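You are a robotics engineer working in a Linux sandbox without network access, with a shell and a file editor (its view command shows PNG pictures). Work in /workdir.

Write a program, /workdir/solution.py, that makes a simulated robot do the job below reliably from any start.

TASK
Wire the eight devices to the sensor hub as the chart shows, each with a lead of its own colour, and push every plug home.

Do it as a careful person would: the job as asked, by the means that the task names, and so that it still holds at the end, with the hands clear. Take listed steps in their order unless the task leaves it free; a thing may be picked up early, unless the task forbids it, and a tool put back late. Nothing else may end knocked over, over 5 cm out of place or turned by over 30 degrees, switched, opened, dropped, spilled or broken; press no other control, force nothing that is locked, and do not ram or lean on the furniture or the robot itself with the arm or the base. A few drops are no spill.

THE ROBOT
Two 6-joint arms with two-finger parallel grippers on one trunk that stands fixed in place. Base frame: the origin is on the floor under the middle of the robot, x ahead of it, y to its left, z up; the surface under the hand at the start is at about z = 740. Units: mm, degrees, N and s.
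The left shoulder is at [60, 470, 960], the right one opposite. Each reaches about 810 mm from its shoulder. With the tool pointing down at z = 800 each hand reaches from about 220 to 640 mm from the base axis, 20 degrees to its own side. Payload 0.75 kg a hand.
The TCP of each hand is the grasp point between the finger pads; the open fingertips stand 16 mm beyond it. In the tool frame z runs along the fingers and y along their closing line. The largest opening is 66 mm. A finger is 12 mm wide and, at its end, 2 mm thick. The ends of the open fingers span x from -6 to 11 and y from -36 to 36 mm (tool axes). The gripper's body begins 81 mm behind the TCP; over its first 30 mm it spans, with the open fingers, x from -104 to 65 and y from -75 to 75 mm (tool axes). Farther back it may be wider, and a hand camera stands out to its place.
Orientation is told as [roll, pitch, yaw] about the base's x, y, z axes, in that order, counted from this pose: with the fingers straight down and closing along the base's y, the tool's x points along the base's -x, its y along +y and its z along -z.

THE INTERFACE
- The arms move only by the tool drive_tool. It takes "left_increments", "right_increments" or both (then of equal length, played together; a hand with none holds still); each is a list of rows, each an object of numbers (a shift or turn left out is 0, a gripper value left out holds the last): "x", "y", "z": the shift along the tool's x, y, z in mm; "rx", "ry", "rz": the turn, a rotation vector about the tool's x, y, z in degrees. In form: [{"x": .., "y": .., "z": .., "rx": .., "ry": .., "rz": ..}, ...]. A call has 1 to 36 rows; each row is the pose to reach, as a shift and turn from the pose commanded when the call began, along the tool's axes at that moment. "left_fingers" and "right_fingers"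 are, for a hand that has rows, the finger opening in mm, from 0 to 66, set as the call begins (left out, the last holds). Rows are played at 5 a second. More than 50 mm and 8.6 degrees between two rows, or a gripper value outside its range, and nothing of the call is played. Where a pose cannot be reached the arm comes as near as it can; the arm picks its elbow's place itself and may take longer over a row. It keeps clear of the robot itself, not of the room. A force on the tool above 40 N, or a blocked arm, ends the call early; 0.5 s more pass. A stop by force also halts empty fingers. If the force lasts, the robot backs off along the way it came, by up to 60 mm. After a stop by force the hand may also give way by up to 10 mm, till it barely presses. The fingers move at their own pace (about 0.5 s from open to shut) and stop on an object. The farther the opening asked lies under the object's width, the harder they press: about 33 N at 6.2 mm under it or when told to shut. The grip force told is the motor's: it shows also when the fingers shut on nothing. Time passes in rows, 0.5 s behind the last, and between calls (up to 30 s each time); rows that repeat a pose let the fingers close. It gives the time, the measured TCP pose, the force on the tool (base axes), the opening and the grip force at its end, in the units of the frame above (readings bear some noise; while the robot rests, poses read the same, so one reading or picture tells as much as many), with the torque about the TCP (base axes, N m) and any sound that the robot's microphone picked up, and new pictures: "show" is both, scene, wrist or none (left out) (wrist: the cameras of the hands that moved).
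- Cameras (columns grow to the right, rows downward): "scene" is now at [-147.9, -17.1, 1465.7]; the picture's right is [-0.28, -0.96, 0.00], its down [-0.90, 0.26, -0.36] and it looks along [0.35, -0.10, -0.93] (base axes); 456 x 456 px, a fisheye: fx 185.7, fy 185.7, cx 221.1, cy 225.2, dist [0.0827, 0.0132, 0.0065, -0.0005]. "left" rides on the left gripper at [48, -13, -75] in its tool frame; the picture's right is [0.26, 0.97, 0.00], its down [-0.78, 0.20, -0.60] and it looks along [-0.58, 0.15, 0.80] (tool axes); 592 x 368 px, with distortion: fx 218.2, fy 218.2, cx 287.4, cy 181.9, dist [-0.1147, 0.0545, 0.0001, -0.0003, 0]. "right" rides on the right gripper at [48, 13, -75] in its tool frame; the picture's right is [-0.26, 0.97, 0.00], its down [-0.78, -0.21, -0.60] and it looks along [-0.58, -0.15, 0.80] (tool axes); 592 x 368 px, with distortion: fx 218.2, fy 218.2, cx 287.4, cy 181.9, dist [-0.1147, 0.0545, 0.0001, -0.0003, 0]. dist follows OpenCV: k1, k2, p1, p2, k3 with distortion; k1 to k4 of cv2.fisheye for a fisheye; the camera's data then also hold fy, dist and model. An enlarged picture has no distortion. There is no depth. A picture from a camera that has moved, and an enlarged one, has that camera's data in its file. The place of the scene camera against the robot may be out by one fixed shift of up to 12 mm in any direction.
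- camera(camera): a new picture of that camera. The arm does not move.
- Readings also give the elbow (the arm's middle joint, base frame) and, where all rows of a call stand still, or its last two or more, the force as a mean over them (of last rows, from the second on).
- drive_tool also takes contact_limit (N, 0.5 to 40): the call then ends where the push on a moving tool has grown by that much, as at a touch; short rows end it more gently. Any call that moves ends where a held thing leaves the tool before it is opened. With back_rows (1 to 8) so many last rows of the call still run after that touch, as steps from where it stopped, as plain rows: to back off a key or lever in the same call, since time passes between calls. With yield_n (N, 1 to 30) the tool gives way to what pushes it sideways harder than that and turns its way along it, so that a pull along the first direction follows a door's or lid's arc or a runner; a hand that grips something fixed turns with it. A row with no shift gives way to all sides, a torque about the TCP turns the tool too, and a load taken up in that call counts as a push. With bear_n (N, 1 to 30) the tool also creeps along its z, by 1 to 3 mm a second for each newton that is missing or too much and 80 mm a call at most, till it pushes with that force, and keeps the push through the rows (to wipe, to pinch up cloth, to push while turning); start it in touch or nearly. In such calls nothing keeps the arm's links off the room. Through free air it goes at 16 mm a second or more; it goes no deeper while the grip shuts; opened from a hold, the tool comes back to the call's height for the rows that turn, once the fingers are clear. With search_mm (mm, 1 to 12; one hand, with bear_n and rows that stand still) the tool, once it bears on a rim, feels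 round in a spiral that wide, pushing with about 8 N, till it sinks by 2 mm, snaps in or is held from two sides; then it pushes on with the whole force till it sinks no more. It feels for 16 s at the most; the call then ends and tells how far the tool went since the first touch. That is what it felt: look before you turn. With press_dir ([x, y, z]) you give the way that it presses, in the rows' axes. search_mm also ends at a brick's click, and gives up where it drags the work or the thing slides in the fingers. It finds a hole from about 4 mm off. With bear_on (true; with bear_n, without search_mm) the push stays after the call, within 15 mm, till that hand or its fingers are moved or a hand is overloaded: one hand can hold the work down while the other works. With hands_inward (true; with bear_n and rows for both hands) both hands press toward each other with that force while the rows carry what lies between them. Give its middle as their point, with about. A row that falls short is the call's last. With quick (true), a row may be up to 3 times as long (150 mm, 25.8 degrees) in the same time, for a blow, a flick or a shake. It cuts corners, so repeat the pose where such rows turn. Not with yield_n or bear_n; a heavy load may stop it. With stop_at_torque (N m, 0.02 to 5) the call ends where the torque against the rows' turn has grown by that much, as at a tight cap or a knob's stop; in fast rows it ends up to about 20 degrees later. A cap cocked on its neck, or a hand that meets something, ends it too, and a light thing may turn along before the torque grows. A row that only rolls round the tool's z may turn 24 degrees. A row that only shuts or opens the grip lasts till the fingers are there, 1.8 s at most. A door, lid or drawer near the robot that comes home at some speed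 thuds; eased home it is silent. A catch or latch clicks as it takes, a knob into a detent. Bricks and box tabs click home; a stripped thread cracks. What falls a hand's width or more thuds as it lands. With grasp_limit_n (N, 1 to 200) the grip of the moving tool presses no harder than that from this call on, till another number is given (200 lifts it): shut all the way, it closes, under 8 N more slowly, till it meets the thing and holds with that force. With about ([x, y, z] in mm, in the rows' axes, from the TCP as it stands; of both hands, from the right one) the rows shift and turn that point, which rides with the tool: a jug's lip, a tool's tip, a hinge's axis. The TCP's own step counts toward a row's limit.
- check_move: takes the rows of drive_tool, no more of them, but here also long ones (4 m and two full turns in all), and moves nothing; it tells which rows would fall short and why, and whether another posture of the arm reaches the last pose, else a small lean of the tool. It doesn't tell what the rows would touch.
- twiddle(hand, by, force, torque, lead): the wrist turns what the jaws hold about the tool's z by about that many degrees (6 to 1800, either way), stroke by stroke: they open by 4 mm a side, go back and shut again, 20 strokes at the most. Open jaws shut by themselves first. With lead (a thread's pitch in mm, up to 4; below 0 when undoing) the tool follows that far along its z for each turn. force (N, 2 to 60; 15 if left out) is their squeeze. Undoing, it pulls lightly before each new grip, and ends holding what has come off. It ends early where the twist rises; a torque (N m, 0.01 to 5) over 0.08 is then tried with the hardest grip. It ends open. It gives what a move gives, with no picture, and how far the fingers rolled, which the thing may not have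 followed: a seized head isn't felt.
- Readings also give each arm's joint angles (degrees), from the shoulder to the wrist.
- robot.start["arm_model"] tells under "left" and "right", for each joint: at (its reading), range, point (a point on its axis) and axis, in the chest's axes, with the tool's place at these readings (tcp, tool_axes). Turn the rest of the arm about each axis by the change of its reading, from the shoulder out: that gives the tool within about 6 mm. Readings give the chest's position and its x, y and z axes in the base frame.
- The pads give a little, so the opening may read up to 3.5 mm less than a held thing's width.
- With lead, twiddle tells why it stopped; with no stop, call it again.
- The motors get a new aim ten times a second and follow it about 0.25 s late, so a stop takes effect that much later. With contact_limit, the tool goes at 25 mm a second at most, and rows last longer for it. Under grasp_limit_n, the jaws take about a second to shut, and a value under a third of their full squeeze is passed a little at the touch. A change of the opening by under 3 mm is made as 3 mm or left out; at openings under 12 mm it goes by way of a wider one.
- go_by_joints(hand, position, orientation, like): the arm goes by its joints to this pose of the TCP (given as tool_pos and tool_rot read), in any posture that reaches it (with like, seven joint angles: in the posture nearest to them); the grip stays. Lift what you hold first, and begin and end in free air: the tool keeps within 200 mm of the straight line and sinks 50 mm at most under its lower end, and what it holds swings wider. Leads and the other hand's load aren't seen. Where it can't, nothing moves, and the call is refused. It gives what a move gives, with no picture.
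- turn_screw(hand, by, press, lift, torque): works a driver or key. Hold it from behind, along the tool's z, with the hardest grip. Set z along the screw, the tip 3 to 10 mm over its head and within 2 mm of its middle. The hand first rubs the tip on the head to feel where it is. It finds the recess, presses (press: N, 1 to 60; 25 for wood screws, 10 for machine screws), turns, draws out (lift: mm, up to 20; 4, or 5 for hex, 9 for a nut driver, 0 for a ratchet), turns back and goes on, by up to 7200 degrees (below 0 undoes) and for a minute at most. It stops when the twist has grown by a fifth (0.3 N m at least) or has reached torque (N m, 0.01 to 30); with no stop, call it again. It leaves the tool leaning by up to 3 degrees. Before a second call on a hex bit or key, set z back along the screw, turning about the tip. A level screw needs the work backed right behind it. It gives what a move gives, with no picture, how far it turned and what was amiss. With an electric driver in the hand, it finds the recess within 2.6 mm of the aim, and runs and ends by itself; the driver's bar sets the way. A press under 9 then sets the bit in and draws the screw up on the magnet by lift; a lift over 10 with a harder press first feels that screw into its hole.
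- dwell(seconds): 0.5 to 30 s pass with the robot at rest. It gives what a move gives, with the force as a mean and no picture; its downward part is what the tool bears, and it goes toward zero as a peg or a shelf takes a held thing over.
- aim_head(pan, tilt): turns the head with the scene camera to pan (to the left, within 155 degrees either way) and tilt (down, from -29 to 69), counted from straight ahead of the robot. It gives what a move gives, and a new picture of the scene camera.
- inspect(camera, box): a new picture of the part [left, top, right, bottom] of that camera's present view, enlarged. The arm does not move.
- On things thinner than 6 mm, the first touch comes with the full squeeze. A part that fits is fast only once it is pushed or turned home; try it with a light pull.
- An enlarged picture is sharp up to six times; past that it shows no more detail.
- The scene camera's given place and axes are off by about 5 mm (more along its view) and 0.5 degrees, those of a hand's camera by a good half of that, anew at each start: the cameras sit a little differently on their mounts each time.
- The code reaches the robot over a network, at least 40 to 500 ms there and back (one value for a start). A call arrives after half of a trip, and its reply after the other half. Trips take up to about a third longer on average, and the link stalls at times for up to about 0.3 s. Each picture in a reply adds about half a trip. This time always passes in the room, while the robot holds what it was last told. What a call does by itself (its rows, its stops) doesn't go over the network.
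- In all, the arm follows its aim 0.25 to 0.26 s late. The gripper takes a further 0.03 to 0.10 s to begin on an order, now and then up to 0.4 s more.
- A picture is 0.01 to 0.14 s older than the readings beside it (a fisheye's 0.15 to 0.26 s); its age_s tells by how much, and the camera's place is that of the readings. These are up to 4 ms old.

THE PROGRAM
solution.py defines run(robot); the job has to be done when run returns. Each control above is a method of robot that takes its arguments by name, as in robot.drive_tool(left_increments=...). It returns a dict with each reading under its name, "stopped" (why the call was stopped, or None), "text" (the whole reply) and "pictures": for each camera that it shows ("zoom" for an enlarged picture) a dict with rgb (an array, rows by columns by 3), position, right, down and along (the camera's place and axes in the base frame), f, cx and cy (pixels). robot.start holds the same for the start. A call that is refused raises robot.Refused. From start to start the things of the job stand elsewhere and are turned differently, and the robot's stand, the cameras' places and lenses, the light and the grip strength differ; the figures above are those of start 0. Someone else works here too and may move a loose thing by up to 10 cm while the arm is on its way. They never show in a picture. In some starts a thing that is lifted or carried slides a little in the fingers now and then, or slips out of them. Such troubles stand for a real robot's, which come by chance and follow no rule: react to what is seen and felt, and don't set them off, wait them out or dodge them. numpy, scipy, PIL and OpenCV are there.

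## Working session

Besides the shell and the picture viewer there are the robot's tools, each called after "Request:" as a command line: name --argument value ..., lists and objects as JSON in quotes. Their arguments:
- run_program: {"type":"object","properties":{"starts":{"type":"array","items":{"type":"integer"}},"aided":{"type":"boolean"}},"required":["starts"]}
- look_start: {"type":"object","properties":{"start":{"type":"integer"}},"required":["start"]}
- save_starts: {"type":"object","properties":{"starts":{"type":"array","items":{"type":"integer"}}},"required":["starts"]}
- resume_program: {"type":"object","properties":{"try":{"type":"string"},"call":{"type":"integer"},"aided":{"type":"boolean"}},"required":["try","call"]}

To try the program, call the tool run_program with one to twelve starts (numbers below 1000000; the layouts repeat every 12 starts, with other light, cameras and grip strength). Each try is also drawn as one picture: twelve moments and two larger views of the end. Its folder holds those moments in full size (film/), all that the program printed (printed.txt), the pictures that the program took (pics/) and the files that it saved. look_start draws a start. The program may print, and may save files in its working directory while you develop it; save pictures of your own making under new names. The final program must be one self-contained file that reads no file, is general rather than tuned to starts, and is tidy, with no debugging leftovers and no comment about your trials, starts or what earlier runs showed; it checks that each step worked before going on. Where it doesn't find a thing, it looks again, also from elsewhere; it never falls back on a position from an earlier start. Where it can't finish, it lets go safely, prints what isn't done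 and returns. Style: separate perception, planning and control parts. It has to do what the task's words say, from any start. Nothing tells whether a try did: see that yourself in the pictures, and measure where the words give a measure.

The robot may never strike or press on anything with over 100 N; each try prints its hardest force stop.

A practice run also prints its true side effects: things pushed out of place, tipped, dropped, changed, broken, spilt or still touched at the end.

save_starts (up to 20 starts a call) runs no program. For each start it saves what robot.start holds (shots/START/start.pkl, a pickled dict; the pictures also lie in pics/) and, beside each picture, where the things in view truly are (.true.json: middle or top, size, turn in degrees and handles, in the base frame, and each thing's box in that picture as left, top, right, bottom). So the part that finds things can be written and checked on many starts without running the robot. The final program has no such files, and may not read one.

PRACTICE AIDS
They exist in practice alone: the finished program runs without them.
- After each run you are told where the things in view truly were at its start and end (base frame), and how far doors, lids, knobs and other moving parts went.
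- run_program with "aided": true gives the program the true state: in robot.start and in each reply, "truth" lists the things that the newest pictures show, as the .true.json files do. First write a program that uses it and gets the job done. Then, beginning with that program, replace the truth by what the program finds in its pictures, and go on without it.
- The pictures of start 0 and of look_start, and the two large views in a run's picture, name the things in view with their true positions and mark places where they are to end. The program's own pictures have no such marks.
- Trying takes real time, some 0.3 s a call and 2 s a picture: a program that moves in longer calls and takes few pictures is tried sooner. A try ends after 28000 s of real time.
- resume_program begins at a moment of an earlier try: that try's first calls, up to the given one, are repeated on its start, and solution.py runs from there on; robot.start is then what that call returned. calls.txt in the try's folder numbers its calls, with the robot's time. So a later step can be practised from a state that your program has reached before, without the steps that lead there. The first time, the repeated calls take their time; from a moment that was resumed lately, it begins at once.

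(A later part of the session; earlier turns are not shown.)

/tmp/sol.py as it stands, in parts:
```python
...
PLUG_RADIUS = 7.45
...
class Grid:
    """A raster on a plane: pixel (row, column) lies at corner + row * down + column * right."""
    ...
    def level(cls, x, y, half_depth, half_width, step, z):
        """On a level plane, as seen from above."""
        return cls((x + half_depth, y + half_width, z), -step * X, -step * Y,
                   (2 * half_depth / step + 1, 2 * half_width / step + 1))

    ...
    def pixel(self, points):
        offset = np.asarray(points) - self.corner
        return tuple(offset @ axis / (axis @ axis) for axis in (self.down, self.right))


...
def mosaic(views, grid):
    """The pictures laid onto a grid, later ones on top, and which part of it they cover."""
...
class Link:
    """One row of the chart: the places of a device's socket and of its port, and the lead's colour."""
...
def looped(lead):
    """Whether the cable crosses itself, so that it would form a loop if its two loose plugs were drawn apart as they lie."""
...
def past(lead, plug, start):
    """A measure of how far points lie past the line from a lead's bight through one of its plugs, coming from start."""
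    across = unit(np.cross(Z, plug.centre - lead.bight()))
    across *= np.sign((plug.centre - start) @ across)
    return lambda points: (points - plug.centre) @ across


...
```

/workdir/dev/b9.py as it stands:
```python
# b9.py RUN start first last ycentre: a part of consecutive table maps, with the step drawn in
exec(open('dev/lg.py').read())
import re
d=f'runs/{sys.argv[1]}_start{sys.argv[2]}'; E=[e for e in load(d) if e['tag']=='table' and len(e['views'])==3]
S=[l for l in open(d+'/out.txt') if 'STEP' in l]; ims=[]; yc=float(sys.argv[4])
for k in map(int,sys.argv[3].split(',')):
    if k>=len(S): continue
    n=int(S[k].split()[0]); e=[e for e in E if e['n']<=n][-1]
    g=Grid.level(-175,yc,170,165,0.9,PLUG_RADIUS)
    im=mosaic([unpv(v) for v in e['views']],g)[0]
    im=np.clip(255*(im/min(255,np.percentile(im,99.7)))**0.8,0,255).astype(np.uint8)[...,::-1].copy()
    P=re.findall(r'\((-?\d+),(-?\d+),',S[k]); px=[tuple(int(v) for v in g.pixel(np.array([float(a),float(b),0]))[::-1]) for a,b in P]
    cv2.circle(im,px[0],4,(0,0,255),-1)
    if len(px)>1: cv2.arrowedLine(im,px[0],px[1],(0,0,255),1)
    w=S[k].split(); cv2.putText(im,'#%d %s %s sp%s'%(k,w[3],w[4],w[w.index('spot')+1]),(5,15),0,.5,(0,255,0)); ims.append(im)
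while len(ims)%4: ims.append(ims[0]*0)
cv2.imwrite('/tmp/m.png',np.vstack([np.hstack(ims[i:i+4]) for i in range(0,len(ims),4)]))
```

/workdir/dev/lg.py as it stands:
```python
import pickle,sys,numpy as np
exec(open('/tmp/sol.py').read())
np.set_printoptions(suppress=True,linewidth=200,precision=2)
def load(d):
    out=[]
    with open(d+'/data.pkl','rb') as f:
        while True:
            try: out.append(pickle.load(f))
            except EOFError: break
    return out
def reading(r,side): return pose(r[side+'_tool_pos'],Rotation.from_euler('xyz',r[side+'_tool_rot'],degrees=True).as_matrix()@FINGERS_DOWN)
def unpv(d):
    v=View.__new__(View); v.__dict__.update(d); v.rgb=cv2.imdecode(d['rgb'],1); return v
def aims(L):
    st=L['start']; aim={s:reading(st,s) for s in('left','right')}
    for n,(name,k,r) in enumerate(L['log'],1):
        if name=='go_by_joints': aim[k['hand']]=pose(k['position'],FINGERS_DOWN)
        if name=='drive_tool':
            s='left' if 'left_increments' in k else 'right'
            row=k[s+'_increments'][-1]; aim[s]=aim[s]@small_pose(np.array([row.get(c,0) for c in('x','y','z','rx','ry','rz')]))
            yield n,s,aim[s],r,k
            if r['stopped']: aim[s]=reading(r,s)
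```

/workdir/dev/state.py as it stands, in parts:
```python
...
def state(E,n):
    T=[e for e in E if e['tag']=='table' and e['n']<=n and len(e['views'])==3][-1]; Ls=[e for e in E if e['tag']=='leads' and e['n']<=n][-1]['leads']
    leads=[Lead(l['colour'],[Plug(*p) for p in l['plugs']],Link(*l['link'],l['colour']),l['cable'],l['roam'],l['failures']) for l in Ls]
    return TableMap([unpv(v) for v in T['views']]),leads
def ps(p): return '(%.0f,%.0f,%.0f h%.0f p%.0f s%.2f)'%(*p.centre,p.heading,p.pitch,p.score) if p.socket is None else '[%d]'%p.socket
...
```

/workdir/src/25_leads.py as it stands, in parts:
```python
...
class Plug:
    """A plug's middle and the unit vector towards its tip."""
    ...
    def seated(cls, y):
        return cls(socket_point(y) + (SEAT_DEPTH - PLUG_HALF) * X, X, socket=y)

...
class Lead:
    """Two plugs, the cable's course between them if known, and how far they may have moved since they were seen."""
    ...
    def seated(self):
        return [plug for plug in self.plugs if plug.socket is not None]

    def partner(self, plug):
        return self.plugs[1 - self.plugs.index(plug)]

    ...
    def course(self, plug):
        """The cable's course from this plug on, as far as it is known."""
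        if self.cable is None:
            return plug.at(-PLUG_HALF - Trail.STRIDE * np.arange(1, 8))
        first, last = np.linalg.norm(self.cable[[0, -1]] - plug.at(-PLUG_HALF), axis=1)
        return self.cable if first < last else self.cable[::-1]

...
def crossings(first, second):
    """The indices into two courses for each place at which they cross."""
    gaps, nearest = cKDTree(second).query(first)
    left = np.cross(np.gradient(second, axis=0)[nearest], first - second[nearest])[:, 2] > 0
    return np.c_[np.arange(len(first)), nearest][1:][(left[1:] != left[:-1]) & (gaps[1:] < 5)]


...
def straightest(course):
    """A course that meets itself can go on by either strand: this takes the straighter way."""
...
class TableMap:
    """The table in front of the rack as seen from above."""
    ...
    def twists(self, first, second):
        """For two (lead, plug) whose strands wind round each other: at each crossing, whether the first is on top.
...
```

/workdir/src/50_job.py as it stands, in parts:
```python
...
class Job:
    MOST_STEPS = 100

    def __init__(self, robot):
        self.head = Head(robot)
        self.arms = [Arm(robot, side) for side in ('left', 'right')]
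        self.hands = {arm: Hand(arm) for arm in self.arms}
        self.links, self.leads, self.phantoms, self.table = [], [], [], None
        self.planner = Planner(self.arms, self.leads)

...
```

View /tmp/m.png

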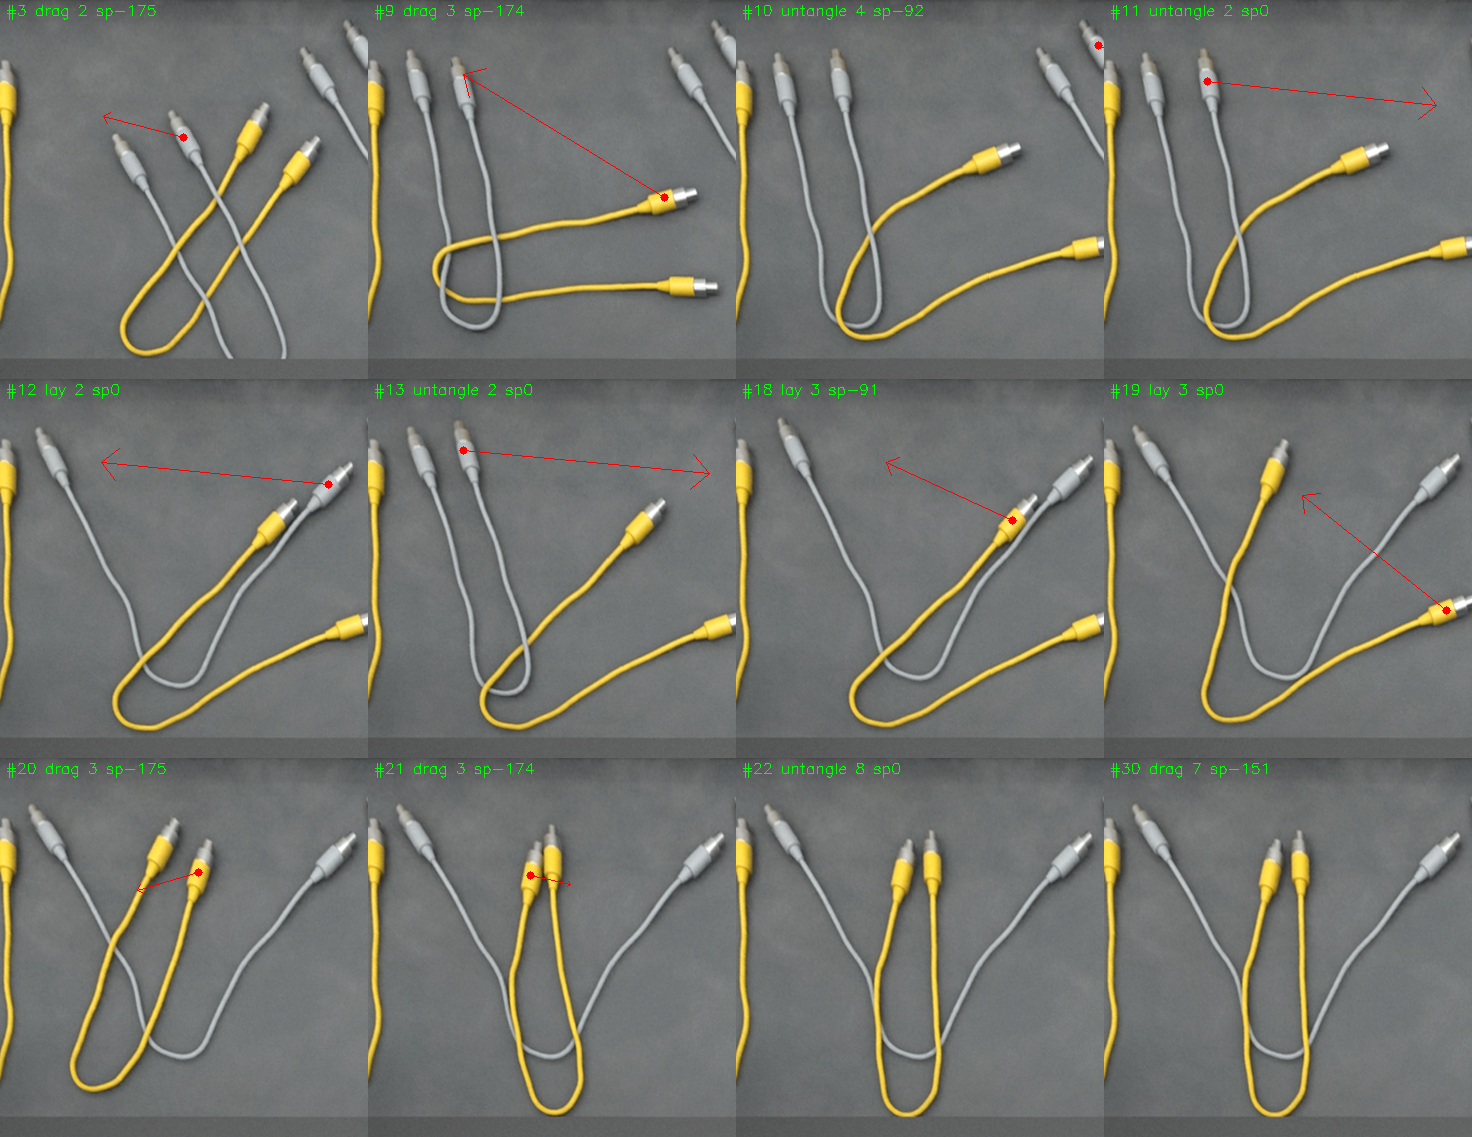

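```bash
cd /workdir; cat src/25_leads.py
```

```text
# ======================================================================================
# Perception: the leads on the table
# ======================================================================================

@dataclass(eq=False)
class Plug:
    """A plug's middle and the unit vector towards its tip."""
    centre: np.ndarray
    axis: np.ndarray
    score: float = 1.0
    socket: float = None

    @classmethod
    def seated(cls, y):
        return cls(socket_point(y) + (SEAT_DEPTH - PLUG_HALF) * X, X, socket=y)

    @property
    def heading(self):
        return float(heading_of(self.axis))

    @property
    def pitch(self):
        """How far its tip points down."""
        return -math.degrees(math.asin(self.axis[2]))

    @property
    def propped(self):
        """Whether it rests on its tip, with its rear held up by the cable."""
        return self.pitch > 9

    @property
    def frame(self):
        """Its pose, with the origin where the table is under a plug that lies flat."""
        if self.propped:
            return pose(self.centre, turn(self.heading * Z) @ turn(self.pitch * Y)) @ pose(-PLUG_RADIUS * Z)
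        return pose(self.centre * (1, 1, 0), turn(self.heading * Z))

    def at(self, along):
        return self.centre + np.multiply.outer(along, self.axis)

    def moved(self, frame):
        return Plug(apply(frame, self.centre), frame[:3, :3] @ self.axis, self.score)


@dataclass(eq=False)
class Lead:
    """Two plugs, the cable's course between them if known, and how far they may have moved since they were seen."""
    colour: str
    plugs: list
    link: Link = None
    cable: np.ndarray = None
    roam: float = 8.0
    failures: float = 0

    def loose(self):
        return [plug for plug in self.plugs if plug.socket is None]

    def seated(self):
        return [plug for plug in self.plugs if plug.socket is not None]

    def partner(self, plug):
        return self.plugs[1 - self.plugs.index(plug)]

    def bight(self):
        """The middle of its cable or, if that is unknown, a point well behind its plugs."""
        if self.cable is None:
            return (self.plugs[0].centre + self.plugs[1].centre - CABLE_LENGTH * X) / 2
        return self.cable[len(self.cable) // 2]

    def fanned(self):
        """Its loose plugs from right to left, as seen from its bight."""
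        return sorted(self.loose(), key=lambda plug: heading_of(plug.centre - self.bight()))

    def course(self, plug):
        """The cable's course from this plug on, as far as it is known."""
        if self.cable is None:
            return plug.at(-PLUG_HALF - Trail.STRIDE * np.arange(1, 8))
        first, last = np.linalg.norm(self.cable[[0, -1]] - plug.at(-PLUG_HALF), axis=1)
        return self.cable if first < last else self.cable[::-1]

    def lies_flat(self):
        """Whether its cable shows in full length, which it does not if its bight stands up."""
        return self.cable is not None and len(self.cable) * Trail.STRIDE > CABLE_LENGTH - 24

    def outline(self):
        """Points along its plugs and its cable."""
        along = np.arange(-PLUG_HALF, PLUG_HALF, Trail.STRIDE)
        return np.vstack([points for plug in self.plugs for points in (plug.at(along), self.course(plug))])

    def touches(self, other):
        return cKDTree(other.outline()).query(self.outline())[0].min() < 12


def plug_radius(along):
    return np.interp(along, *PLUG_OUTLINE.T, left=CABLE_RADIUS, right=0.0)


def crossings(first, second):
    """The indices into two courses for each place at which they cross."""
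    gaps, nearest = cKDTree(second).query(first)
    left = np.cross(np.gradient(second, axis=0)[nearest], first - second[nearest])[:, 2] > 0
    return np.c_[np.arange(len(first)), nearest][1:][(left[1:] != left[:-1]) & (gaps[1:] < 5)]


def self_contact(course):
    """The two indices at which a course comes nearest to itself, if it about touches there; else None."""
    nearness = np.triu(8.0 - np.linalg.norm(course[:, None] - course, axis=2), 15)
    return np.unravel_index(nearness.argmax(), nearness.shape) if nearness.max() > 0 else None


def straightest(course):
    """A course that meets itself can go on by either strand: this takes the straighter way."""
    i, j = self_contact(course) or (0, 0)
    if i < 2 or j + 2 >= len(course):
        return course
    a, b, c, d = (unit(course.take(k + way, 0, mode='clip') - course[k]) for k in (i, j) for way in (-5, 5))
    if a @ b + c @ d <= a @ c + b @ d:
        return course
    there, back = (np.linspace(course[i + way], course[j + way], 5) for way in (-2, 2))
    return np.vstack([course[:i - 2], there, course[j - 3:i + 2:-1], back, course[j + 3:]])


class TableMap:
    """The table in front of the rack as seen from above."""
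    STEP = 1.5
    RIDGE_ANGLES = 18
    HIDDEN_BEFORE_X = -318.0

    def __init__(self, views):
        self.grid = Grid.level(-165, 0, 195, 530, self.STEP, PLUG_RADIUS)
        fine = Grid(self.grid.point(-0.25, -0.25), self.grid.down / 2, self.grid.right / 2, 2 * np.array(self.grid.shape))
        image, seen = mosaic(views, fine)
        self.image = cv2.resize(image, self.grid.shape[::-1], interpolation=cv2.INTER_AREA)
        self.seen = seen[::2, ::2] & (self.grid.points()[..., 0] > self.HIDDEN_BEFORE_X)
        self.views, self.eye = views, views[0].eye
        self.light = np.log(self.image.max(2) + 12.0).astype(np.float32)
        self.light[~seen[::2, ::2]] = np.median(self.light[self.seen])
        layers = self._layers()
        self.things = self._things(layers)
        self.ridges = self._ridges(layers)
        self.plugs = self._plugs()
        self.empty_sockets = {point[1] for view in views for point, _ in find_holes(view, 2)}

    def _kernel_axes(self, heading, size):
        x, y = -np.mgrid[-size:size + 1, -size:size + 1] * self.STEP
        cos, sin = direction(heading)[:2]
        return x * cos + y * sin, y * cos - x * sin

    def _layers(self):
        """For each colour, how much each place stands out from the table in it (0 to 1)."""
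        table = cv2.morphologyEx(cv2.medianBlur(self.light, 5), cv2.MORPH_OPEN, np.ones((17, 17), np.uint8))
        table = cv2.blur(table, (17, 17))
        yellow = np.clip((yellowness(self.image) - 0.2) / 0.3, 0, 1)
        return {'yellow': yellow, 'grey': np.clip((self.light - table - 0.08) / 0.3, 0, 1) * (1 - yellow)}

    def _things(self, layers):
        """The points of the map, short of the rail, at which something other than the table shows."""
        points = self.grid.points()
        labels, _ = ndimage.label((sum(layers.values()) > 0.7) & self.seen & (points[..., 0] < -14), np.ones((3, 3)))
        return points[(labels > 0) & (np.bincount(labels.ravel())[labels] > 8)]

    def _ridges(self, layers):
        """For each colour and direction, how much each place looks like a piece of cable (0 to 1)."""
        ridges = {colour: [] for colour in layers}
        for heading in np.arange(self.RIDGE_ANGLES) * 180 / self.RIDGE_ANGLES:
            along, across = self._kernel_axes(heading, 7)
            middle, *sides = (np.exp(-(along / 5.5) ** 2 - ((across - t) / 1.2) ** 2) for t in (0, -4.5, 4.5))
            for colour, layer in layers.items():
                core, left, right = (cv2.filter2D(layer, -1, k / k.sum()) for k in (middle, *sides))
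                ridges[colour].append(core - 0.45 * np.minimum(left, right) - 0.25 * np.maximum(left, right))
        return {colour: np.clip(np.array(stack) / 0.75, 0, 1) for colour, stack in ridges.items()}

    def _plugs(self):
        """Whatever looks like a loose plug, by colour. A doubtful one is listed both ways round."""
        light = self.light - self.light.mean()
        headings, scores = np.arange(0, 360, 10), []
        for heading in headings:
            along, across = self._kernel_axes(heading, 29)
            inside = np.clip((plug_radius(along) - np.abs(across)) / self.STEP + 0.5, 0, 1) * (along < PLUG_HALF)
            weight = (np.abs(across) < 13) * (np.abs(along + 3) < 37) * np.where((along > 6.5) & (inside > 0), 0.6, 1.0)
            shape = inside - (inside * weight).sum() / weight.sum()
            spread = cv2.filter2D(light ** 2, -1, weight) - cv2.filter2D(light, -1, weight) ** 2 / weight.sum()
            norm = np.sqrt((shape ** 2 * weight).sum() * (np.maximum(spread, 0) + weight.sum() * 0.05 ** 2))
            scores.append(cv2.filter2D(light, -1, shape * weight) / norm)
        scores = np.array(scores)
        tops = (scores == ndimage.maximum_filter(scores, (7, 11, 11), mode=('wrap', 'nearest', 'nearest'))) & (scores > 0.45)
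        found = {colour: [] for colour in self.ridges}
        for k, i, j in sorted(zip(*np.nonzero(tops)), key=lambda index: -scores[index]):
            before, top, after = scores[[k - 1, k, (k + 1) % len(headings)], i, j]
            heading = headings[k] + 5 * (after - before) / (2 * top - before - after + 1e-9)
            plug = Plug(self.grid.point(i, j), direction(heading), float(top))
            body = self.cells(plug.at(np.arange(-14, 5, 2.0)))
            if plug.at(np.array([-20, 20]))[:, 0].max() < -5 and self.seen[body].all():
                fan = heading + np.arange(-24, 25, 6)
                tails = plug.at(-PLUG_HALF) - np.multiply.outer([6, 12, 18, 24], direction(fan))
                names = [colour_name(colour) for colour in self.image[body]]
                for colour in found:
                    if names.count(colour) >= 3:
                        doubt = 0.35 * self.lack_of_cable(colour, tails, fan).min(1).mean() + 0.1 * (names.count(colour) < 5)
                        found[colour].append(replace(plug, score=plug.score - doubt))
        return {colour: sorted((plug for plug in plugs if plug.score > 0.45), key=lambda plug: -plug.score)[:14]
                for colour, plugs in found.items()}

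    def cells(self, points):
        return tuple(np.clip(np.round(v).astype(int), 0, n - 1) for v, n in zip(self.grid.pixel(points), self.grid.shape))

    def lack_of_cable(self, colour, points, headings):
        """0 where a cable of this colour runs through the point along the heading, 1 where none does."""
        cells = self.cells(points)
        layer = np.round(np.asarray(headings) * self.RIDGE_ANGLES / 180).astype(int) % self.RIDGE_ANGLES
        return np.where(self.seen[cells], (1 - self.ridges[colour][(layer, *cells)]) ** 2, 0.2)

    def holds_plug(self, socket):
        return socket not in self.empty_sockets and protrusion(self.views, socket) < SEAT_DEPTH

    def protrusions(self, sockets):
        """For each of these sockets, how much farther than usual its plug stands out."""
        seen = [protrusion(self.views, y) for y in sockets]
        return np.array(seen) - np.median(seen + [0.0, 0.0])

    def _shade(self, course, k):
        """The least brightness along the middle of a cable about one point of its course."""
        index, steps = np.arange(len(course)) - k, np.linspace(-4, 4, 41)
        curve = np.polyfit(index[np.abs(index) < 8], course[np.abs(index) < 8], 2)
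        offsets = np.array([a + b * steps / 4 for a, b in itertools.product(np.linspace(-2, 2, 9), repeat=2)])
        points = np.vander(steps, 3) @ curve + offsets[..., None] * np.cross(unit(curve[1]), Z)
        lines = np.log(max((colours.max(2) * inside for colours, inside in (view.sample(points) for view in self.views)), key=np.sum) + 10.0)
        return np.sort(lines[lines.mean(1).argmax()])[:8].mean()

    def upper_plug(self, lead):
        """The plug whose end of the cable lies on top where the cable crosses itself, or None.

        The lower strand is shaded where it passes under.
        """
        course = lead.course(lead.plugs[0])
        contact = self_contact(course)
        return contact and lead.plugs[np.argmax([self._shade(course, k) for k in contact])]

    def _gap(self, colour, course, k):
        """How far a cable's colour is broken about one point of its course."""
        part = slice(max(k - 3, 0), k + 4)
        return self.lack_of_cable(colour, course[part], heading_of(np.gradient(course, axis=0))[part]).max()

    def twists(self, first, second):
        """For two (lead, plug) whose strands wind round each other: at each crossing, whether the first is on top.

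        The crossings are counted from the plugs on. Two in a row with the same cable on top cancel out.
        """
        courses = [lead.course(plug) for lead, plug in (first, second)]
        places, tops, length = crossings(*courses), [], len(courses[0])
        if not len(places) or places.max() > 0.65 * length or places[0].max() > length / 2 or (np.diff(places[:, 1]) < 0).any():
            return tops
        for place in places:
            faults = [self._gap(lead.colour, course, k) if first[0].colour != second[0].colour else -self._shade(course, k)
                      for (lead, _), course, k in zip((first, second), courses, place)]
            tops = tops[:-1] if tops[-1:] == [faults[0] < faults[1]] else tops + [faults[0] < faults[1]]
        return tops

    def without(self, colour, points):
        """This map with the cables of a colour rubbed out about these points."""
        table = copy.copy(self)
        table.ridges = {colour: self.ridges[colour] * (cKDTree(points).query(self.grid.points(), distance_upper_bound=3.5)[0] > 3.5)}
        return table

    def at_height(self, points, z=PLUG_RADIUS):
        """Slides points along their lines of sight to a height; by default to where they show on the map."""
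        sight = points - self.eye
        return self.eye + sight * ((z - self.eye[2]) / sight[..., 2])[..., None]

    def tipped(self, plug, pitch):
        """The plug that rests on its tip with this pitch, if it shows on the map where this one does."""
        rear, centre, tip = self.at_height(plug.at(np.array([-PLUG_HALF, 0, PLUG_HALF])))
        cos, sin = direction(pitch)[:2]
        drop, axis = (centre - self.eye) * sin / (self.eye[2] - centre[2]), unit(tip - rear)
        return Plug(self.at_height(centre, max(PLUG_HALF * sin + plug_radius(PLUG_HALF) * cos, PLUG_RADIUS)),
                    drop + axis * (math.sqrt((drop @ axis) ** 2 + 1 - drop @ drop) - drop @ axis))


class Trail:
    """The likely courses of a cable from a plug on, by default to about its middle, found by a beam search.

    A course may be some strides longer than the cable, and shorter by more, since parts of it may stand up.
    """
    STRIDE, WIDTH, LONGER, SHORTER = 4.0, 400, 10, 20
    BENDS = np.array([0, -4, 4, -9, 9, -16, 16, -26, 26.0])

    def __init__(self, table, plug, colour, length=CABLE_LENGTH / 2):
        start, behind = table.at_height(plug.at(np.array([-PLUG_HALF, -PLUG_HALF - 5])))
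        heading = heading_of(behind - start)
        places = start + np.outer([0, -1.5, 1.5, -3, 3], direction(heading + 90))
        headings, turning, costs = np.full(5, heading), np.zeros(5), np.zeros(5)
        self.count = int((length + (0 if plug.socket is None else 30)) / self.STRIDE)
        self.history, ends, self.end_index = [], [], []
        for count in range(self.count + self.LONGER):
            parents = np.repeat(np.arange(len(places)), len(self.BENDS))
            bends = np.tile(self.BENDS, len(places))
            headings = headings[parents] + bends
            places = places[parents] + self.STRIDE * direction(headings)
            costs = (costs[parents] + table.lack_of_cable(colour, places, headings)
                     + (bends / 35) ** 2 + ((bends - turning[parents]) / 30) ** 2)
            order = np.argsort(costs)
            cells = np.round(places[:, :2] / 3) @ (1e5, 1e2) + np.round(headings % 360 / 12)
            keep = order[np.sort(np.unique(cells[order], return_index=True)[1])[:self.WIDTH]]
            places, headings, turning, costs = places[keep], headings[keep], bends[keep], costs[keep]
            self.history.append((places, parents[keep]))
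            surplus = np.full(len(keep), math.log1p(abs(count + 1 - self.count) / 2.5) ** 1.4)
            state = np.c_[places[:, :2] / 3, direction(headings)[:, :2] * 4, np.sqrt(costs), surplus]
            if count + 1 == self.count:
                self.middle = state
            if count + self.SHORTER >= self.count:
                ends.append(state)
                self.end_index += [(count, k) for k in range(len(keep))]
        self.ends = cKDTree(np.vstack(ends))

    def _course(self, count, index):
        course = []
        for places, parents in self.history[count::-1]:
            course.append(places[index])
            index = parents[index]
        return np.array(course[::-1])

    def best(self):
        return self._course(self.count - 1, 0)

    def join(self, other):
        """Cost and course of the best cable from this plug to the other's. No strand should serve twice."""
        gaps, partners = other.ends.query(self.middle * (1, 1, -1, -1, 0, 0), distance_upper_bound=8.0)
        costs, best = gaps ** 2 + self.middle[:, 4] ** 2, (np.inf, None)
        for k in np.argsort(costs)[:60]:
            if costs[k] >= best[0]:
                break
            halves = self._course(self.count - 1, k), other._course(*other.end_index[partners[k]])[::-1]
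            doubled = (cKDTree(halves[0]).query(halves[1])[0] < 2.8).sum()
            best = min(best, (costs[k] + 0.6 * max(doubled - 5, 0), straightest(np.vstack(halves))), key=lambda entry: entry[0])
        return best


def overlapping(first, second):
    along = np.linspace(-14, 14, 8)
    return np.linalg.norm(first.at(along)[:, None] - second.at(along), axis=2).min() < 7


def count_near(points, point):
    return sum(np.linalg.norm((other - point)[:2]) < 8 for other in points)


def cheapest_disjoint(choices, clash):
    """One (cost, plugs, ...) from each list such that no two plugs clash and the sum of costs is least."""
    partial = [(0.0, (), ())]
    for options in choices:
        partial = sorted(((cost + option[0], used + option[1], chosen + (option,))
                          for cost, used, chosen in partial for option in options
                          if not any((a, b) in clash for a in used for b in option[1])),
                         key=lambda entry: entry[0])[:300]
    return partial[0][2] if partial else ()


class LeadFinder:
    """Tells which plugs on a map of the table belong to which lead of one colour."""
    WORST_CABLE, UNSEEN = 30.0, 15.0

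    def __init__(self, table, colour, phantoms=()):
        """Phantoms are places at which a close look found no plug."""
        self.table, self.colour = table, colour
        self.plugs = [replace(plug, score=plug.score - 0.08 * count_near(phantoms, plug.centre)) for plug in table.plugs[colour]]
        self.plugs = [plug for plug in self.plugs if plug.score > 0.45]
        self.trails = {plug: Trail(table, plug, colour) for plug in self.plugs}
        self.clash = {(a, b) for a in self.plugs for b in self.plugs if overlapping(a, b)}
        self.cables = {}

    def _cable(self, first, second):
        if (first, second) not in self.cables:
            if first not in self.trails:
                self.trails[first] = Trail(self.table, first, self.colour)
            cost, course = self.trails[first].join(self.trails[second])
            self.cables[first, second] = (cost, course) if cost < self.WORST_CABLE else (self.WORST_CABLE, None)
        return self.cables[first, second]

    def _pairs(self):
        return [pair for pair in itertools.combinations(self.plugs, 2) if pair not in self.clash]

    @staticmethod
    def _doubt(plug):
        return 70 * max(0.8 - plug.score, 0)

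    def discover(self, count):
        """So many leads, of which nothing is known yet; the two plugs of an unused lead lie close."""
        options = []
        for pair in self._pairs():
            cost, course = self._cable(*pair)
            apart = np.linalg.norm(pair[0].centre - pair[1].centre)
            if course is not None:
                options.append((cost + sum(map(self._doubt, pair)) + min(apart, 200) / 30, pair, course))
        chosen = cheapest_disjoint([options] * count, self.clash)
        return [Lead(self.colour, list(pair), cable=course) for _, pair, course in chosen]

    def _options(self, lead):
        def moved(old, new):
            shift = np.linalg.norm(new.centre - old.centre) + 25 * np.linalg.norm(new.axis - old.axis)
            return self._doubt(new) + 5 * math.log1p(shift / lead.roam)

        options, loose = [], lead.loose()
        if len(loose) == 2:
            for pair in self._pairs():
                cost, course = self._cable(*pair)
                for order in (pair, pair[::-1]):
                    options.append((cost + sum(map(moved, loose, order)), order, order, course))
            for plug, k in itertools.product(self.plugs, (0, 1)):
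                order = (plug, None) if k == 0 else (None, plug)
                options.append((self.WORST_CABLE + moved(loose[k], plug) + self.UNSEEN, (plug,), order, None))
        else:
            for plug in self.plugs:
                cost, course = self._cable(lead.seated()[0], plug)
                options.append((cost + moved(loose[0], plug), (plug,), (plug,), course))
        options = sorted(options, key=lambda option: option[0])[:25]
        return options + [(self.WORST_CABLE + self.UNSEEN * len(loose), (), (None,) * len(loose), None)]

    def update(self, leads):
        """Gives known leads the plugs that fit the cables' courses and their last places best."""
        chosen = cheapest_disjoint([self._options(lead) for lead in leads], self.clash)
        for lead, (_, _, found, course) in zip(leads, chosen):
            for old, new in zip(lead.loose(), found):
                old.score = 0.0 if new is None else new.score
                if new is not None:
                    old.centre, old.axis = new.centre, new.axis
            lead.cable = course
            if None not in found:
                lead.roam = Lead.roam


def follow_cable(table, lead, leads):
    """Follows the cable of a half-wired lead from its socket on, and guesses that its loose plug is where it ends."""
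    courses = [other.cable if other.loose() else Trail.join(*(Trail(table, plug, other.colour) for plug in other.plugs))[1]
               for other in leads if other is not lead and other.colour == lead.colour]
    table = table.without(lead.colour, np.vstack([np.empty((0, 3))] + [course for course in courses if course is not None]))
    lead.cable = Trail(table, lead.seated()[0], lead.colour, CABLE_LENGTH).best()
    plug, = lead.loose()
    plug.axis = unit(lead.cable[-1] - lead.cable[-4])
    plug.centre, plug.score = lead.cable[-1] + PLUG_HALF * plug.axis, 0.0


class Clutter:
    """Where cables and other plugs are around a plug that is to be taken.

    What the loose plugs and their cables do not account for hangs from the sockets, at a
    height that one picture does not tell; so it counts at each height that it may have.
    A loose plug counts as thinner than it is, since it rolls away from a finger on its flank.
    """

    def __init__(self, table, leads, target, own_length=185.0):
        def near(points, reach):
            gaps, nearest = cKDTree(points).query(table.things)
            return gaps < np.broadcast_to(reach, len(points))[nearest]

        along = np.arange(-PLUG_HALF, PLUG_HALF, 1.5)
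        on_plug, on_cable, own = np.zeros((3, len(table.things)), bool)
        flanks = []
        for lead in leads:
            for plug in (plug for plug in lead.loose() if plug.score or plug is target):
                on_plug |= near(table.at_height(plug.at(along)), plug_radius(along) + 4)
                on_cable |= near(lead.course(plug)[:56], 5.5)
                if plug is target:
                    own = near(lead.course(plug)[:int(own_length / Trail.STRIDE)], 5.5)
                else:
                    across = np.outer(np.maximum(plug_radius(along) - 4, 0), direction(plug.heading + 90))
                    flanks += [plug.at(along) + across, plug.at(along) - across]
        hanging = table.things[~on_plug & ~on_cable & ~own]
        hanging = hanging[cKDTree(hanging).query_ball_point(hanging, 5.0, return_length=True) > 9]
        lowest, highest = np.interp(hanging[:, 0], (-150, -30), (3, 34)), np.interp(hanging[:, 0], (-260, -90), (16, 46))
        hanging = np.vstack([table.at_height(hanging, z) for z in np.linspace(lowest, highest, 3)])
        self.points = np.vstack([hanging, table.things[on_cable & ~on_plug & ~own], *flanks])
        self.weights = np.where(np.arange(len(self.points)) < len(hanging), 1.0, 0.5)
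        self.plan = cKDTree(self.points[:, :2])
        self.seated = [plug for lead in leads for plug in lead.seated()]
        bodies = [plug.at(np.arange(-PLUG_HALF, PLUG_HALF, 4)) + across * Y for plug in self.seated for across in (-5, 5)]
        self.roof = cKDTree(np.vstack([hanging, *bodies])[:, :2])

    def around(self, point, reach):
        """The points within reach of a place, and how bad it is to catch each."""
        near = self.plan.query_ball_point(point[:2], reach)
        return self.points[near], self.weights[near]

    def roomier_side(self, tool):
        """How much more room there is to the left of the fingers than to their right."""
        x, y, _ = apply(inverse(tool), self.around(tool[:3, 3], 30)[0]).T
        left, right = (np.min(side * y[(np.abs(x) < 10) & (side * y > 0)], initial=20) for side in (1, -1))
        return left - right

    def clearance(self, points):
        return self.plan.query(points[..., :2])[0]

    def covers(self, points):
        """Whether a seated plug or a hanging cable is above each of these points."""
        return self.roof.query(points[..., :2])[0] < 9
```

```bash
cd /workdir; cat dev/d6.py; cat dev/state.py; python dev/b9.py 034 22 0,1,2,3 370
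```

```text
# d6.py RUN START k,k.. : what the present planner would do at these steps (fresh tries)
exec(open('dev/state.py').read())
d=f'runs/{sys.argv[1]}_start{sys.argv[2]}'; E=load(d); arms=planner_for(E)
S=[l for l in open(d+'/out.txt') if 'STEP' in l]
for k in map(int,sys.argv[3].split(',')):
    n=int(S[k].split()[0]) if k<len(S) else 99999
    T,L=state(E,n)
    for l in L: l.cable=None if l.cable is None else straightest(l.cable)
    if len(sys.argv)>4: L=[l for l in L if l.link.device*float(sys.argv[4])>0 or abs(l.link.device)<200]
    P=Planner(arms,L); s=P.next_step(T)
    print(k,'looped',[DEVICE_Y.index(l.link.device)+1 for l in L if looped(l)],ss(s))
exec(open('dev/lg.py').read())
def planner_for(E):
    L=[e for e in E if e['tag']=='log'][0]
    class R: start=pickle.load(open('shots/0/start.pkl','rb'))
    arms=[Arm(R,s) for s in('left','right')]
    for a in arms: a.calibration=Calibration(a.kinematics,inverse(pose((545.5,-30,740))),a.calibration.given_mount)
    return arms
def state(E,n):
    T=[e for e in E if e['tag']=='table' and e['n']<=n and len(e['views'])==3][-1]; Ls=[e for e in E if e['tag']=='leads' and e['n']<=n][-1]['leads']
    leads=[Lead(l['colour'],[Plug(*p) for p in l['plugs']],Link(*l['link'],l['colour']),l['cable'],l['roam'],l['failures']) for l in Ls]
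    return TableMap([unpv(v) for v in T['views']]),leads
def ps(p): return '(%.0f,%.0f,%.0f h%.0f p%.0f s%.2f)'%(*p.centre,p.heading,p.pitch,p.score) if p.socket is None else '[%d]'%p.socket
def ss(s):
    if not s: return 'None'
    g=s.grip; return ' '.join(map(str,(s.action,DEVICE_Y.index(s.lead.link.device)+1,g.arm.side,ps(s.plug),'->',s.socket if s.place is None else ps(s.place),'spot %.0f draw %.0f l%d r%d/%d hz %.1f c%.1f'%(g.overhang,g.draw,g.lean,g.roll,g.socket_roll,g.hazard,g.cost))))
```

View /tmp/m.png

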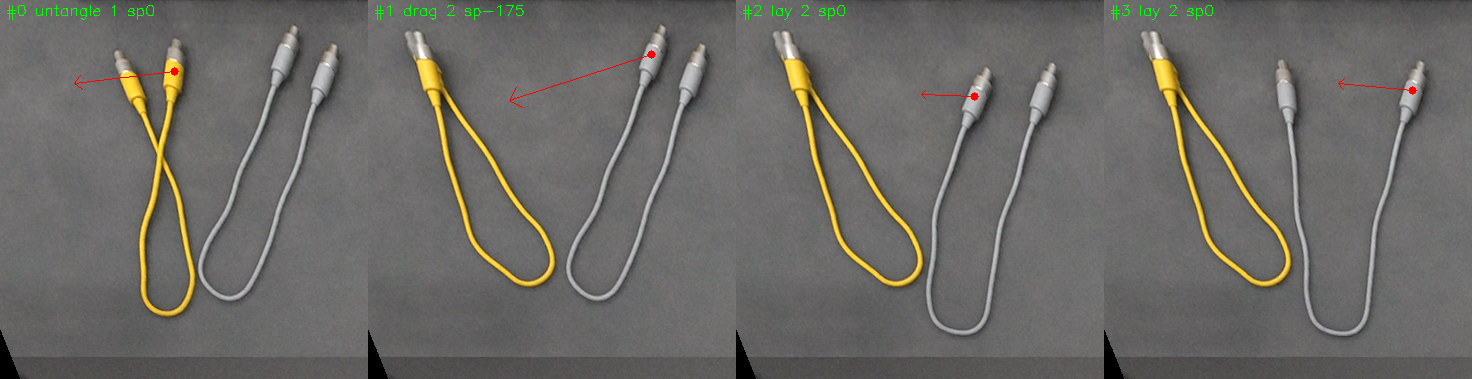

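```bash
cd /workdir; cp -r src dev/src_v8b; python - <<'E'
import re
p='src/25_leads.py'; s=open(p).read()
s=s.replace("if not len(places) or places.max() > 0.65 * length or places[0].max() > length / 2 or (np.diff(places[:, 1]) < 0).any():","if not len(places) or places.max() > 0.65 * length or (np.diff(places[:, 1]) < 0).any():")
open(p,'w').write(s)
p='src/50_job.py'; s=open(p).read()
s=s.replace("MOST_STEPS = 100","MOST_STEPS = 130")
open(p,'w').write(s)
E
bash dev/mk.sh; cat > dev/e1.py <<'E'
exec(open('dev/state.py').read())
import glob
ims=[]
for d in sorted(glob.glob('runs/028_*')+glob.glob('runs/033_*')+glob.glob('runs/034_*')):
    try: E=load(d)
    except Exception: continue
    last=None
    for e in [e for e in E if e['tag']=='leads']:
        L=[Lead(l['colour'],[Plug(*p) for p in l['plugs']],Link(*l['link'],l['colour']),l['cable'],l['roam'],l['failures']) for l in e['leads']]
        for l in L: l.cable=None if l.cable is None else straightest(l.cable)
        ends=[(l,p) for l in L if not l.seated() and l.cable is not None and not looped(l) for p in l.plugs]
        c=[]
        for (l,p),(u,o) in itertools.permutations(ends,2):
            if l is u: continue
            pl=crossings(l.course(p),u.course(o)); n=len(l.course(p))
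            if len(pl) and pl.max()<=.65*n and pl[0].max()>n/2 and not (np.diff(pl[:,1])<0).any() and (past(u,o,p.centre)(l.partner(p).centre)>0)==len(pl)%2:
                c.append((l,p,u,o))
        key=[(round(p.centre[1]/10),round(o.centre[1]/10)) for l,p,u,o in c]
        if not c or key==last: continue
        last=key
        T=[t for t in E if t['tag']=='table' and t['n']<=e['n'] and len(t['views'])==3][-1]; V=[unpv(v) for v in T['views']]; M=TableMap(V)
        for l,p,u,o in c:
            tw=M.twists((l,p),(u,o))
            if tw and tw[0]:
                print(d,e['n'],ps(p),ps(o),tw,flush=True)
                g=Grid.level(-175,(p.centre[1]+o.centre[1])/2,170,150,1.1,PLUG_RADIUS); im=mosaic(V,g)[0]
                im=np.clip(255*(im/min(255,np.percentile(im,99.7)))**0.8,0,255).astype(np.uint8)[...,::-1].copy()
                px=[tuple(int(v) for v in g.pixel(q.centre)[::-1]) for q in (p,o)]
                cv2.arrowedLine(im,px[0],px[1],(0,0,255),1); cv2.putText(im,d[5:]+' %d'%e['n'],(5,15),0,.45,(0,255,0)); ims.append(im)
ims=ims[:24]
while len(ims)%6: ims.append(ims[0]*0)
cv2.imwrite('/tmp/m.png',np.vstack([np.hstack(ims[i:i+6]) for i in range(0,len(ims),6)]))
E
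time python dev/e1.py
```

```text
runs/028_start66 181 (-134,12,7 h-28 p-0 s0.78) (-130,65,7 h-20 p-0 s0.90) [np.True_]
runs/028_start67 85 (-124,210,7 h30 p-0 s0.83) (-63,164,7 h20 p-0 s0.83) [np.True_]
runs/028_start67 85 (-70,131,7 h10 p-0 s0.86) (-63,164,7 h20 p-0 s0.83) [np.True_]
runs/028_start69 107 (-130,456,7 h11 p-0 s0.85) (-74,406,7 h1 p-0 s0.77) [np.True_]
runs/028_start69 107 (-132,380,7 h0 p-0 s0.90) (-74,406,7 h1 p-0 s0.77) [np.True_]
runs/028_start69 286 (-48,114,7 h-31 p-0 s0.76) (-141,149,7 h-22 p-0 s0.77) [np.True_]
runs/028_start71 389 (-48,-55,7 h10 p-0 s0.83) (-100,-80,7 h11 p-0 s0.61) [np.True_]
runs/028_start71 445 (-30,-60,7 h9 p-0 s0.75) (-90,-94,7 h11 p-0 s0.85) [np.True_]
runs/028_start71 464 (-39,-118,7 h1 p-0 s0.83) (-90,-98,7 h10 p-0 s0.83) [np.True_]
runs/028_start71 502 (-33,-40,7 h10 p-0 s0.83) (-87,-104,7 h1 p-0 s0.83) [np.True_]
runs/028_start71 866 (-114,496,7 h29 p-0 s0.86) (-86,329,7 h-10 p-0 s0.55) [np.True_]
runs/028_start71 1071 (-240,140,7 h-81 p-0 s0.78) (-117,494,7 h29 p-0 s0.85) [np.True_, np.False_]
runs/028_start71 1089 (-72,305,7 h-11 p-0 s0.80) (-90,276,7 h-22 p-0 s0.85) [np.True_]
runs/028_start71 1127 (-111,494,7 h30 p-0 s0.89) (-135,414,7 h31 p-0 s0.78) [np.True_]
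runs/028_start71 1160 (-112,492,7 h30 p-0 s0.83) (-144,416,7 h40 p-0 s0.85) [np.True_]
runs/028_start71 1160 (-232,125,7 h-70 p-0 s0.76) (-112,492,7 h30 p-0 s0.83) [np.True_, np.False_]
runs/028_start71 1177 (-111,496,7 h39 p-0 s0.85) (-147,413,7 h40 p-0 s0.76) [np.True_]
runs/028_start71 1177 (-238,119,7 h-79 p-0 s0.69) (-111,496,7 h39 p-0 s0.85) [np.True_, np.False_]
runs/028_start71 1195 (-238,113,7 h-71 p-0 s0.76) (-110,482,7 h40 p-0 s0.91) [np.True_, np.False_]
runs/028_start71 1285 (-242,113,7 h-79 p-0 s0.71) (-108,482,7 h38 p-0 s0.79) [np.True_, np.False_]
runs/028_start71 1303 (-104,485,7 h39 p-0 s0.72) (-136,442,7 h40 p-0 s0.72) [np.True_]
runs/028_start71 1329 (-105,482,7 h30 p-0 s0.72) (-134,442,7 h48 p-0 s0.74) [np.True_]
runs/028_start71 1329 (-228,116,7 h-80 p-0 s0.77) (-105,482,7 h30 p-0 s0.72) [np.True_, np.False_]
runs/028_start71 1355 (-105,482,7 h30 p-0 s0.72) (-134,442,7 h48 p-0 s0.74) [np.True_]
runs/028_start71 1368 (-105,482,7 h30 p-0 s0.72) (-134,442,7 h48 p-0 s0.74) [np.True_]
runs/028_start73 414 (-92,-300,7 h-30 p-0 s0.87) (-87,-258,7 h-20 p-0 s0.83) [np.True_]
runs/028_start74 375 (-82,280,7 h1 p-0 s0.85) (-72,258,7 h0 p-0 s0.86) [np.True_]
runs/028_start74 375 (-111,182,7 h-19 p-0 s0.85) (-72,258,7 h0 p-0 s0.86) [np.True_]
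runs/028_start74 394 (-82,280,7 h1 p-0 s0.85) (-72,258,7 h-0 p0 s0.84) [np.True_]
runs/028_start74 394 (-111,182,7 h-19 p-0 s0.85) (-72,258,7 h-0 p0 s0.84) [np.True_]
runs/028_start74 412 (-82,280,7 h1 p-0 s0.85) (-72,258,7 h-0 p0 s0.84) [np.True_]
runs/028_start74 412 (-111,182,7 h-19 p-0 s0.85) (-72,258,7 h-0 p0 s0.84) [np.True_]
runs/028_start77 161 (-182,-98,7 h41 p-0 s0.87) (-136,-140,7 h41 p-0 s0.82) [np.True_]
runs/028_start77 256 (-189,-108,7 h40 p-0 s0.84) (-138,-142,7 h40 p-0 s0.80) [np.True_]
runs/028_start77 331 (-188,-86,7 h50 p-0 s0.86) (-135,-140,7 h40 p-0 s0.84) [np.True_]
runs/033_start11 157 (-136,262,7 h-30 p-0 s0.82) (-116,494,7 h19 p-0 s0.86) [np.True_, np.False_]
runs/033_start11 463 (-34,-55,7 h10 p-0 s0.83) (-102,-82,7 h11 p-0 s0.60) [np.True_]
runs/033_start11 520 (-32,-56,7 h10 p-0 s0.79) (-93,-85,7 h12 p-0 s0.70) [np.True_]
runs/033_start11 539 (-30,-162,7 h-8 p-0 s0.71) (-88,-85,7 h12 p-0 s0.60) [np.True_]
runs/033_start35 350 (-76,458,7 h11 p-0 s0.79) (-87,431,7 h1 p-0 s0.85) [np.True_]
runs/033_start4 389 (-120,148,7 h-41 p-0 s0.86) (-135,210,7 h-51 p-0 s0.76) [np.True_]
runs/033_start59 450 (-44,-246,7 h-1 p0 s0.83) (-123,-116,7 h32 p-0 s0.58) [np.True_]
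runs/033_start71 154 (-154,250,7 h-32 p-0 s0.81) (-124,503,7 h20 p-0 s0.85) [np.True_, np.False_]
runs/033_start71 172 (-112,214,7 h-39 p-0 s0.81) (-124,504,7 h30 p-0 s0.88) [np.True_, np.False_]
runs/033_start71 190 (-74,197,7 h-32 p-0 s0.79) (-129,503,7 h41 p-0 s0.87) [np.True_, np.False_]
runs/033_start71 261 (-159,236,7 h-44 p-0 s0.75) (-122,492,7 h12 p-0 s0.72) [np.True_, np.False_]
runs/033_start71 430 (-138,120,7 h-60 p-0 s0.70) (-130,497,7 h49 p-0 s0.83) [np.True_, np.False_]
runs/033_start71 485 (-166,160,7 h-57 p-0 s0.68) (-152,491,7 h30 p-0 s0.87) [np.True_, np.False_]
runs/033_start71 503 (-168,156,7 h-52 p-0 s0.76) (-122,258,7 h-30 p-0 s0.89) [np.True_]
runs/033_start71 521 (-168,156,7 h-53 p-0 s0.74) (-142,497,7 h39 p-0 s0.88) [np.True_, np.False_]
runs/033_start71 540 (-177,142,7 h-50 p-0 s0.72) (-138,220,7 h-40 p-0 s0.89) [np.True_]
runs/033_start71 558 (-178,142,7 h-51 p-0 s0.72) (-147,491,7 h40 p-0 s0.90) [np.True_, np.False_]
runs/033_start71 594 (-183,136,7 h-52 p-0 s0.75) (-140,482,7 h40 p-0 s0.90) [np.True_, np.False_]
runs/033_start71 611 (-195,155,7 h-61 p-0 s0.76) (-135,476,7 h29 p-0 s0.81) [np.True_, np.False_]
runs/034_start11 134 (-104,276,7 h-40 p-0 s0.75) (-126,263,7 h-38 p-0 s0.80) [np.True_]
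runs/034_start11 151 (-87,304,7 h-22 p-0 s0.80) (-124,263,7 h-38 p-0 s0.79) [np.True_]
runs/034_start14 305 (-92,258,7 h-2 p0 s0.80) (-105,296,7 h1 p-0 s0.83) [np.True_]
runs/034_start14 322 (-120,224,7 h-10 p-0 s0.86) (-100,266,7 h-19 p-0 s0.84) [np.True_]
runs/034_start2 257 (-135,170,7 h-40 p-0 s0.86) (-100,119,7 h-41 p-0 s0.80) [np.True_]
runs/034_start2 292 (-134,167,7 h-40 p-0 s0.84) (-88,112,7 h-42 p-0 s0.82) [np.True_]
runs/034_start2 328 (-134,167,7 h-40 p-0 s0.84) (-88,112,7 h-41 p-0 s0.81) [np.True_]
runs/034_start2 364 (-132,166,7 h-40 p-0 s0.82) (-93,114,7 h-42 p-0 s0.76) [np.True_]
runs/034_start2 527 (-117,-496,7 h-18 p-0 s0.80) (-144,-463,7 h-19 p-0 s0.69) [np.True_]
runs/034_start2 544 (-117,-496,7 h-18 p-0 s0.80) (-144,-463,7 h-19 p-0 s0.69) [np.True_]
runs/034_start23 121 (-74,450,7 h21 p-0 s0.88) (-75,478,7 h21 p-0 s0.81) [np.True_]
runs/034_start23 141 (-60,419,7 h12 p-0 s0.84) (-76,476,7 h21 p-0 s0.79) [np.True_]
runs/034_start23 378 (-105,312,7 h1 p-0 s0.83) (-100,444,7 h30 p-0 s0.77) [np.True_]
runs/034_start23 416 (-99,314,7 h-12 p-0 s0.80) (-98,444,7 h21 p-0 s0.80) [np.True_]
runs/034_start23 416 (-84,470,7 h19 p-0 s0.53) (-98,444,7 h21 p-0 s0.80) [np.True_]
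runs/034_start35 138 (-110,280,7 h-41 p-0 s0.70) (-58,215,7 h-40 p-0 s0.88) [np.True_]
runs/034_start35 156 (-102,281,7 h-39 p-0 s0.62) (-152,311,7 h-39 p-0 s0.77) [np.True_]
runs/034_start35 165 (-99,276,7 h-40 p-0 s0.65) (-156,304,7 h-39 p-0 s0.80) [np.True_]
runs/034_start35 185 (-126,257,7 h-38 p-0 s0.83) (-147,305,7 h-40 p-0 s0.78) [np.True_]
runs/034_start35 203 (-126,257,7 h-38 p-0 s0.83) (-147,305,7 h-40 p-0 s0.78) [np.True_]
runs/034_start35 222 (-147,305,7 h-40 p-0 s0.78) (-99,272,7 h-40 p-0 s0.63) [np.True_]
runs/034_start35 222 (-96,372,7 h-30 p-0 s0.85) (-99,272,7 h-40 p-0 s0.63) [np.True_]
runs/034_start35 241 (-147,220,7 h-43 p-0 s0.75) (-154,294,7 h-47 p-0 s0.79) [np.True_]
runs/034_start59 332 (-106,528,7 h20 p-0 s0.70) (-88,446,7 h8 p-0 s0.75) [np.True_]
runs/034_start71 101 (-93,516,7 h19 p-0 s0.84) (-108,485,7 h20 p-0 s0.84) [np.True_]
runs/034_start71 119 (-93,516,7 h19 p-0 s0.85) (-100,468,7 h19 p-0 s0.59) [np.True_]
runs/034_start71 229 (-90,512,7 h21 p-0 s0.79) (-108,466,7 h21 p-0 s0.77) [np.True_]
real	5m17.175s
user	5m13.090s
sys	0m5.503s
```

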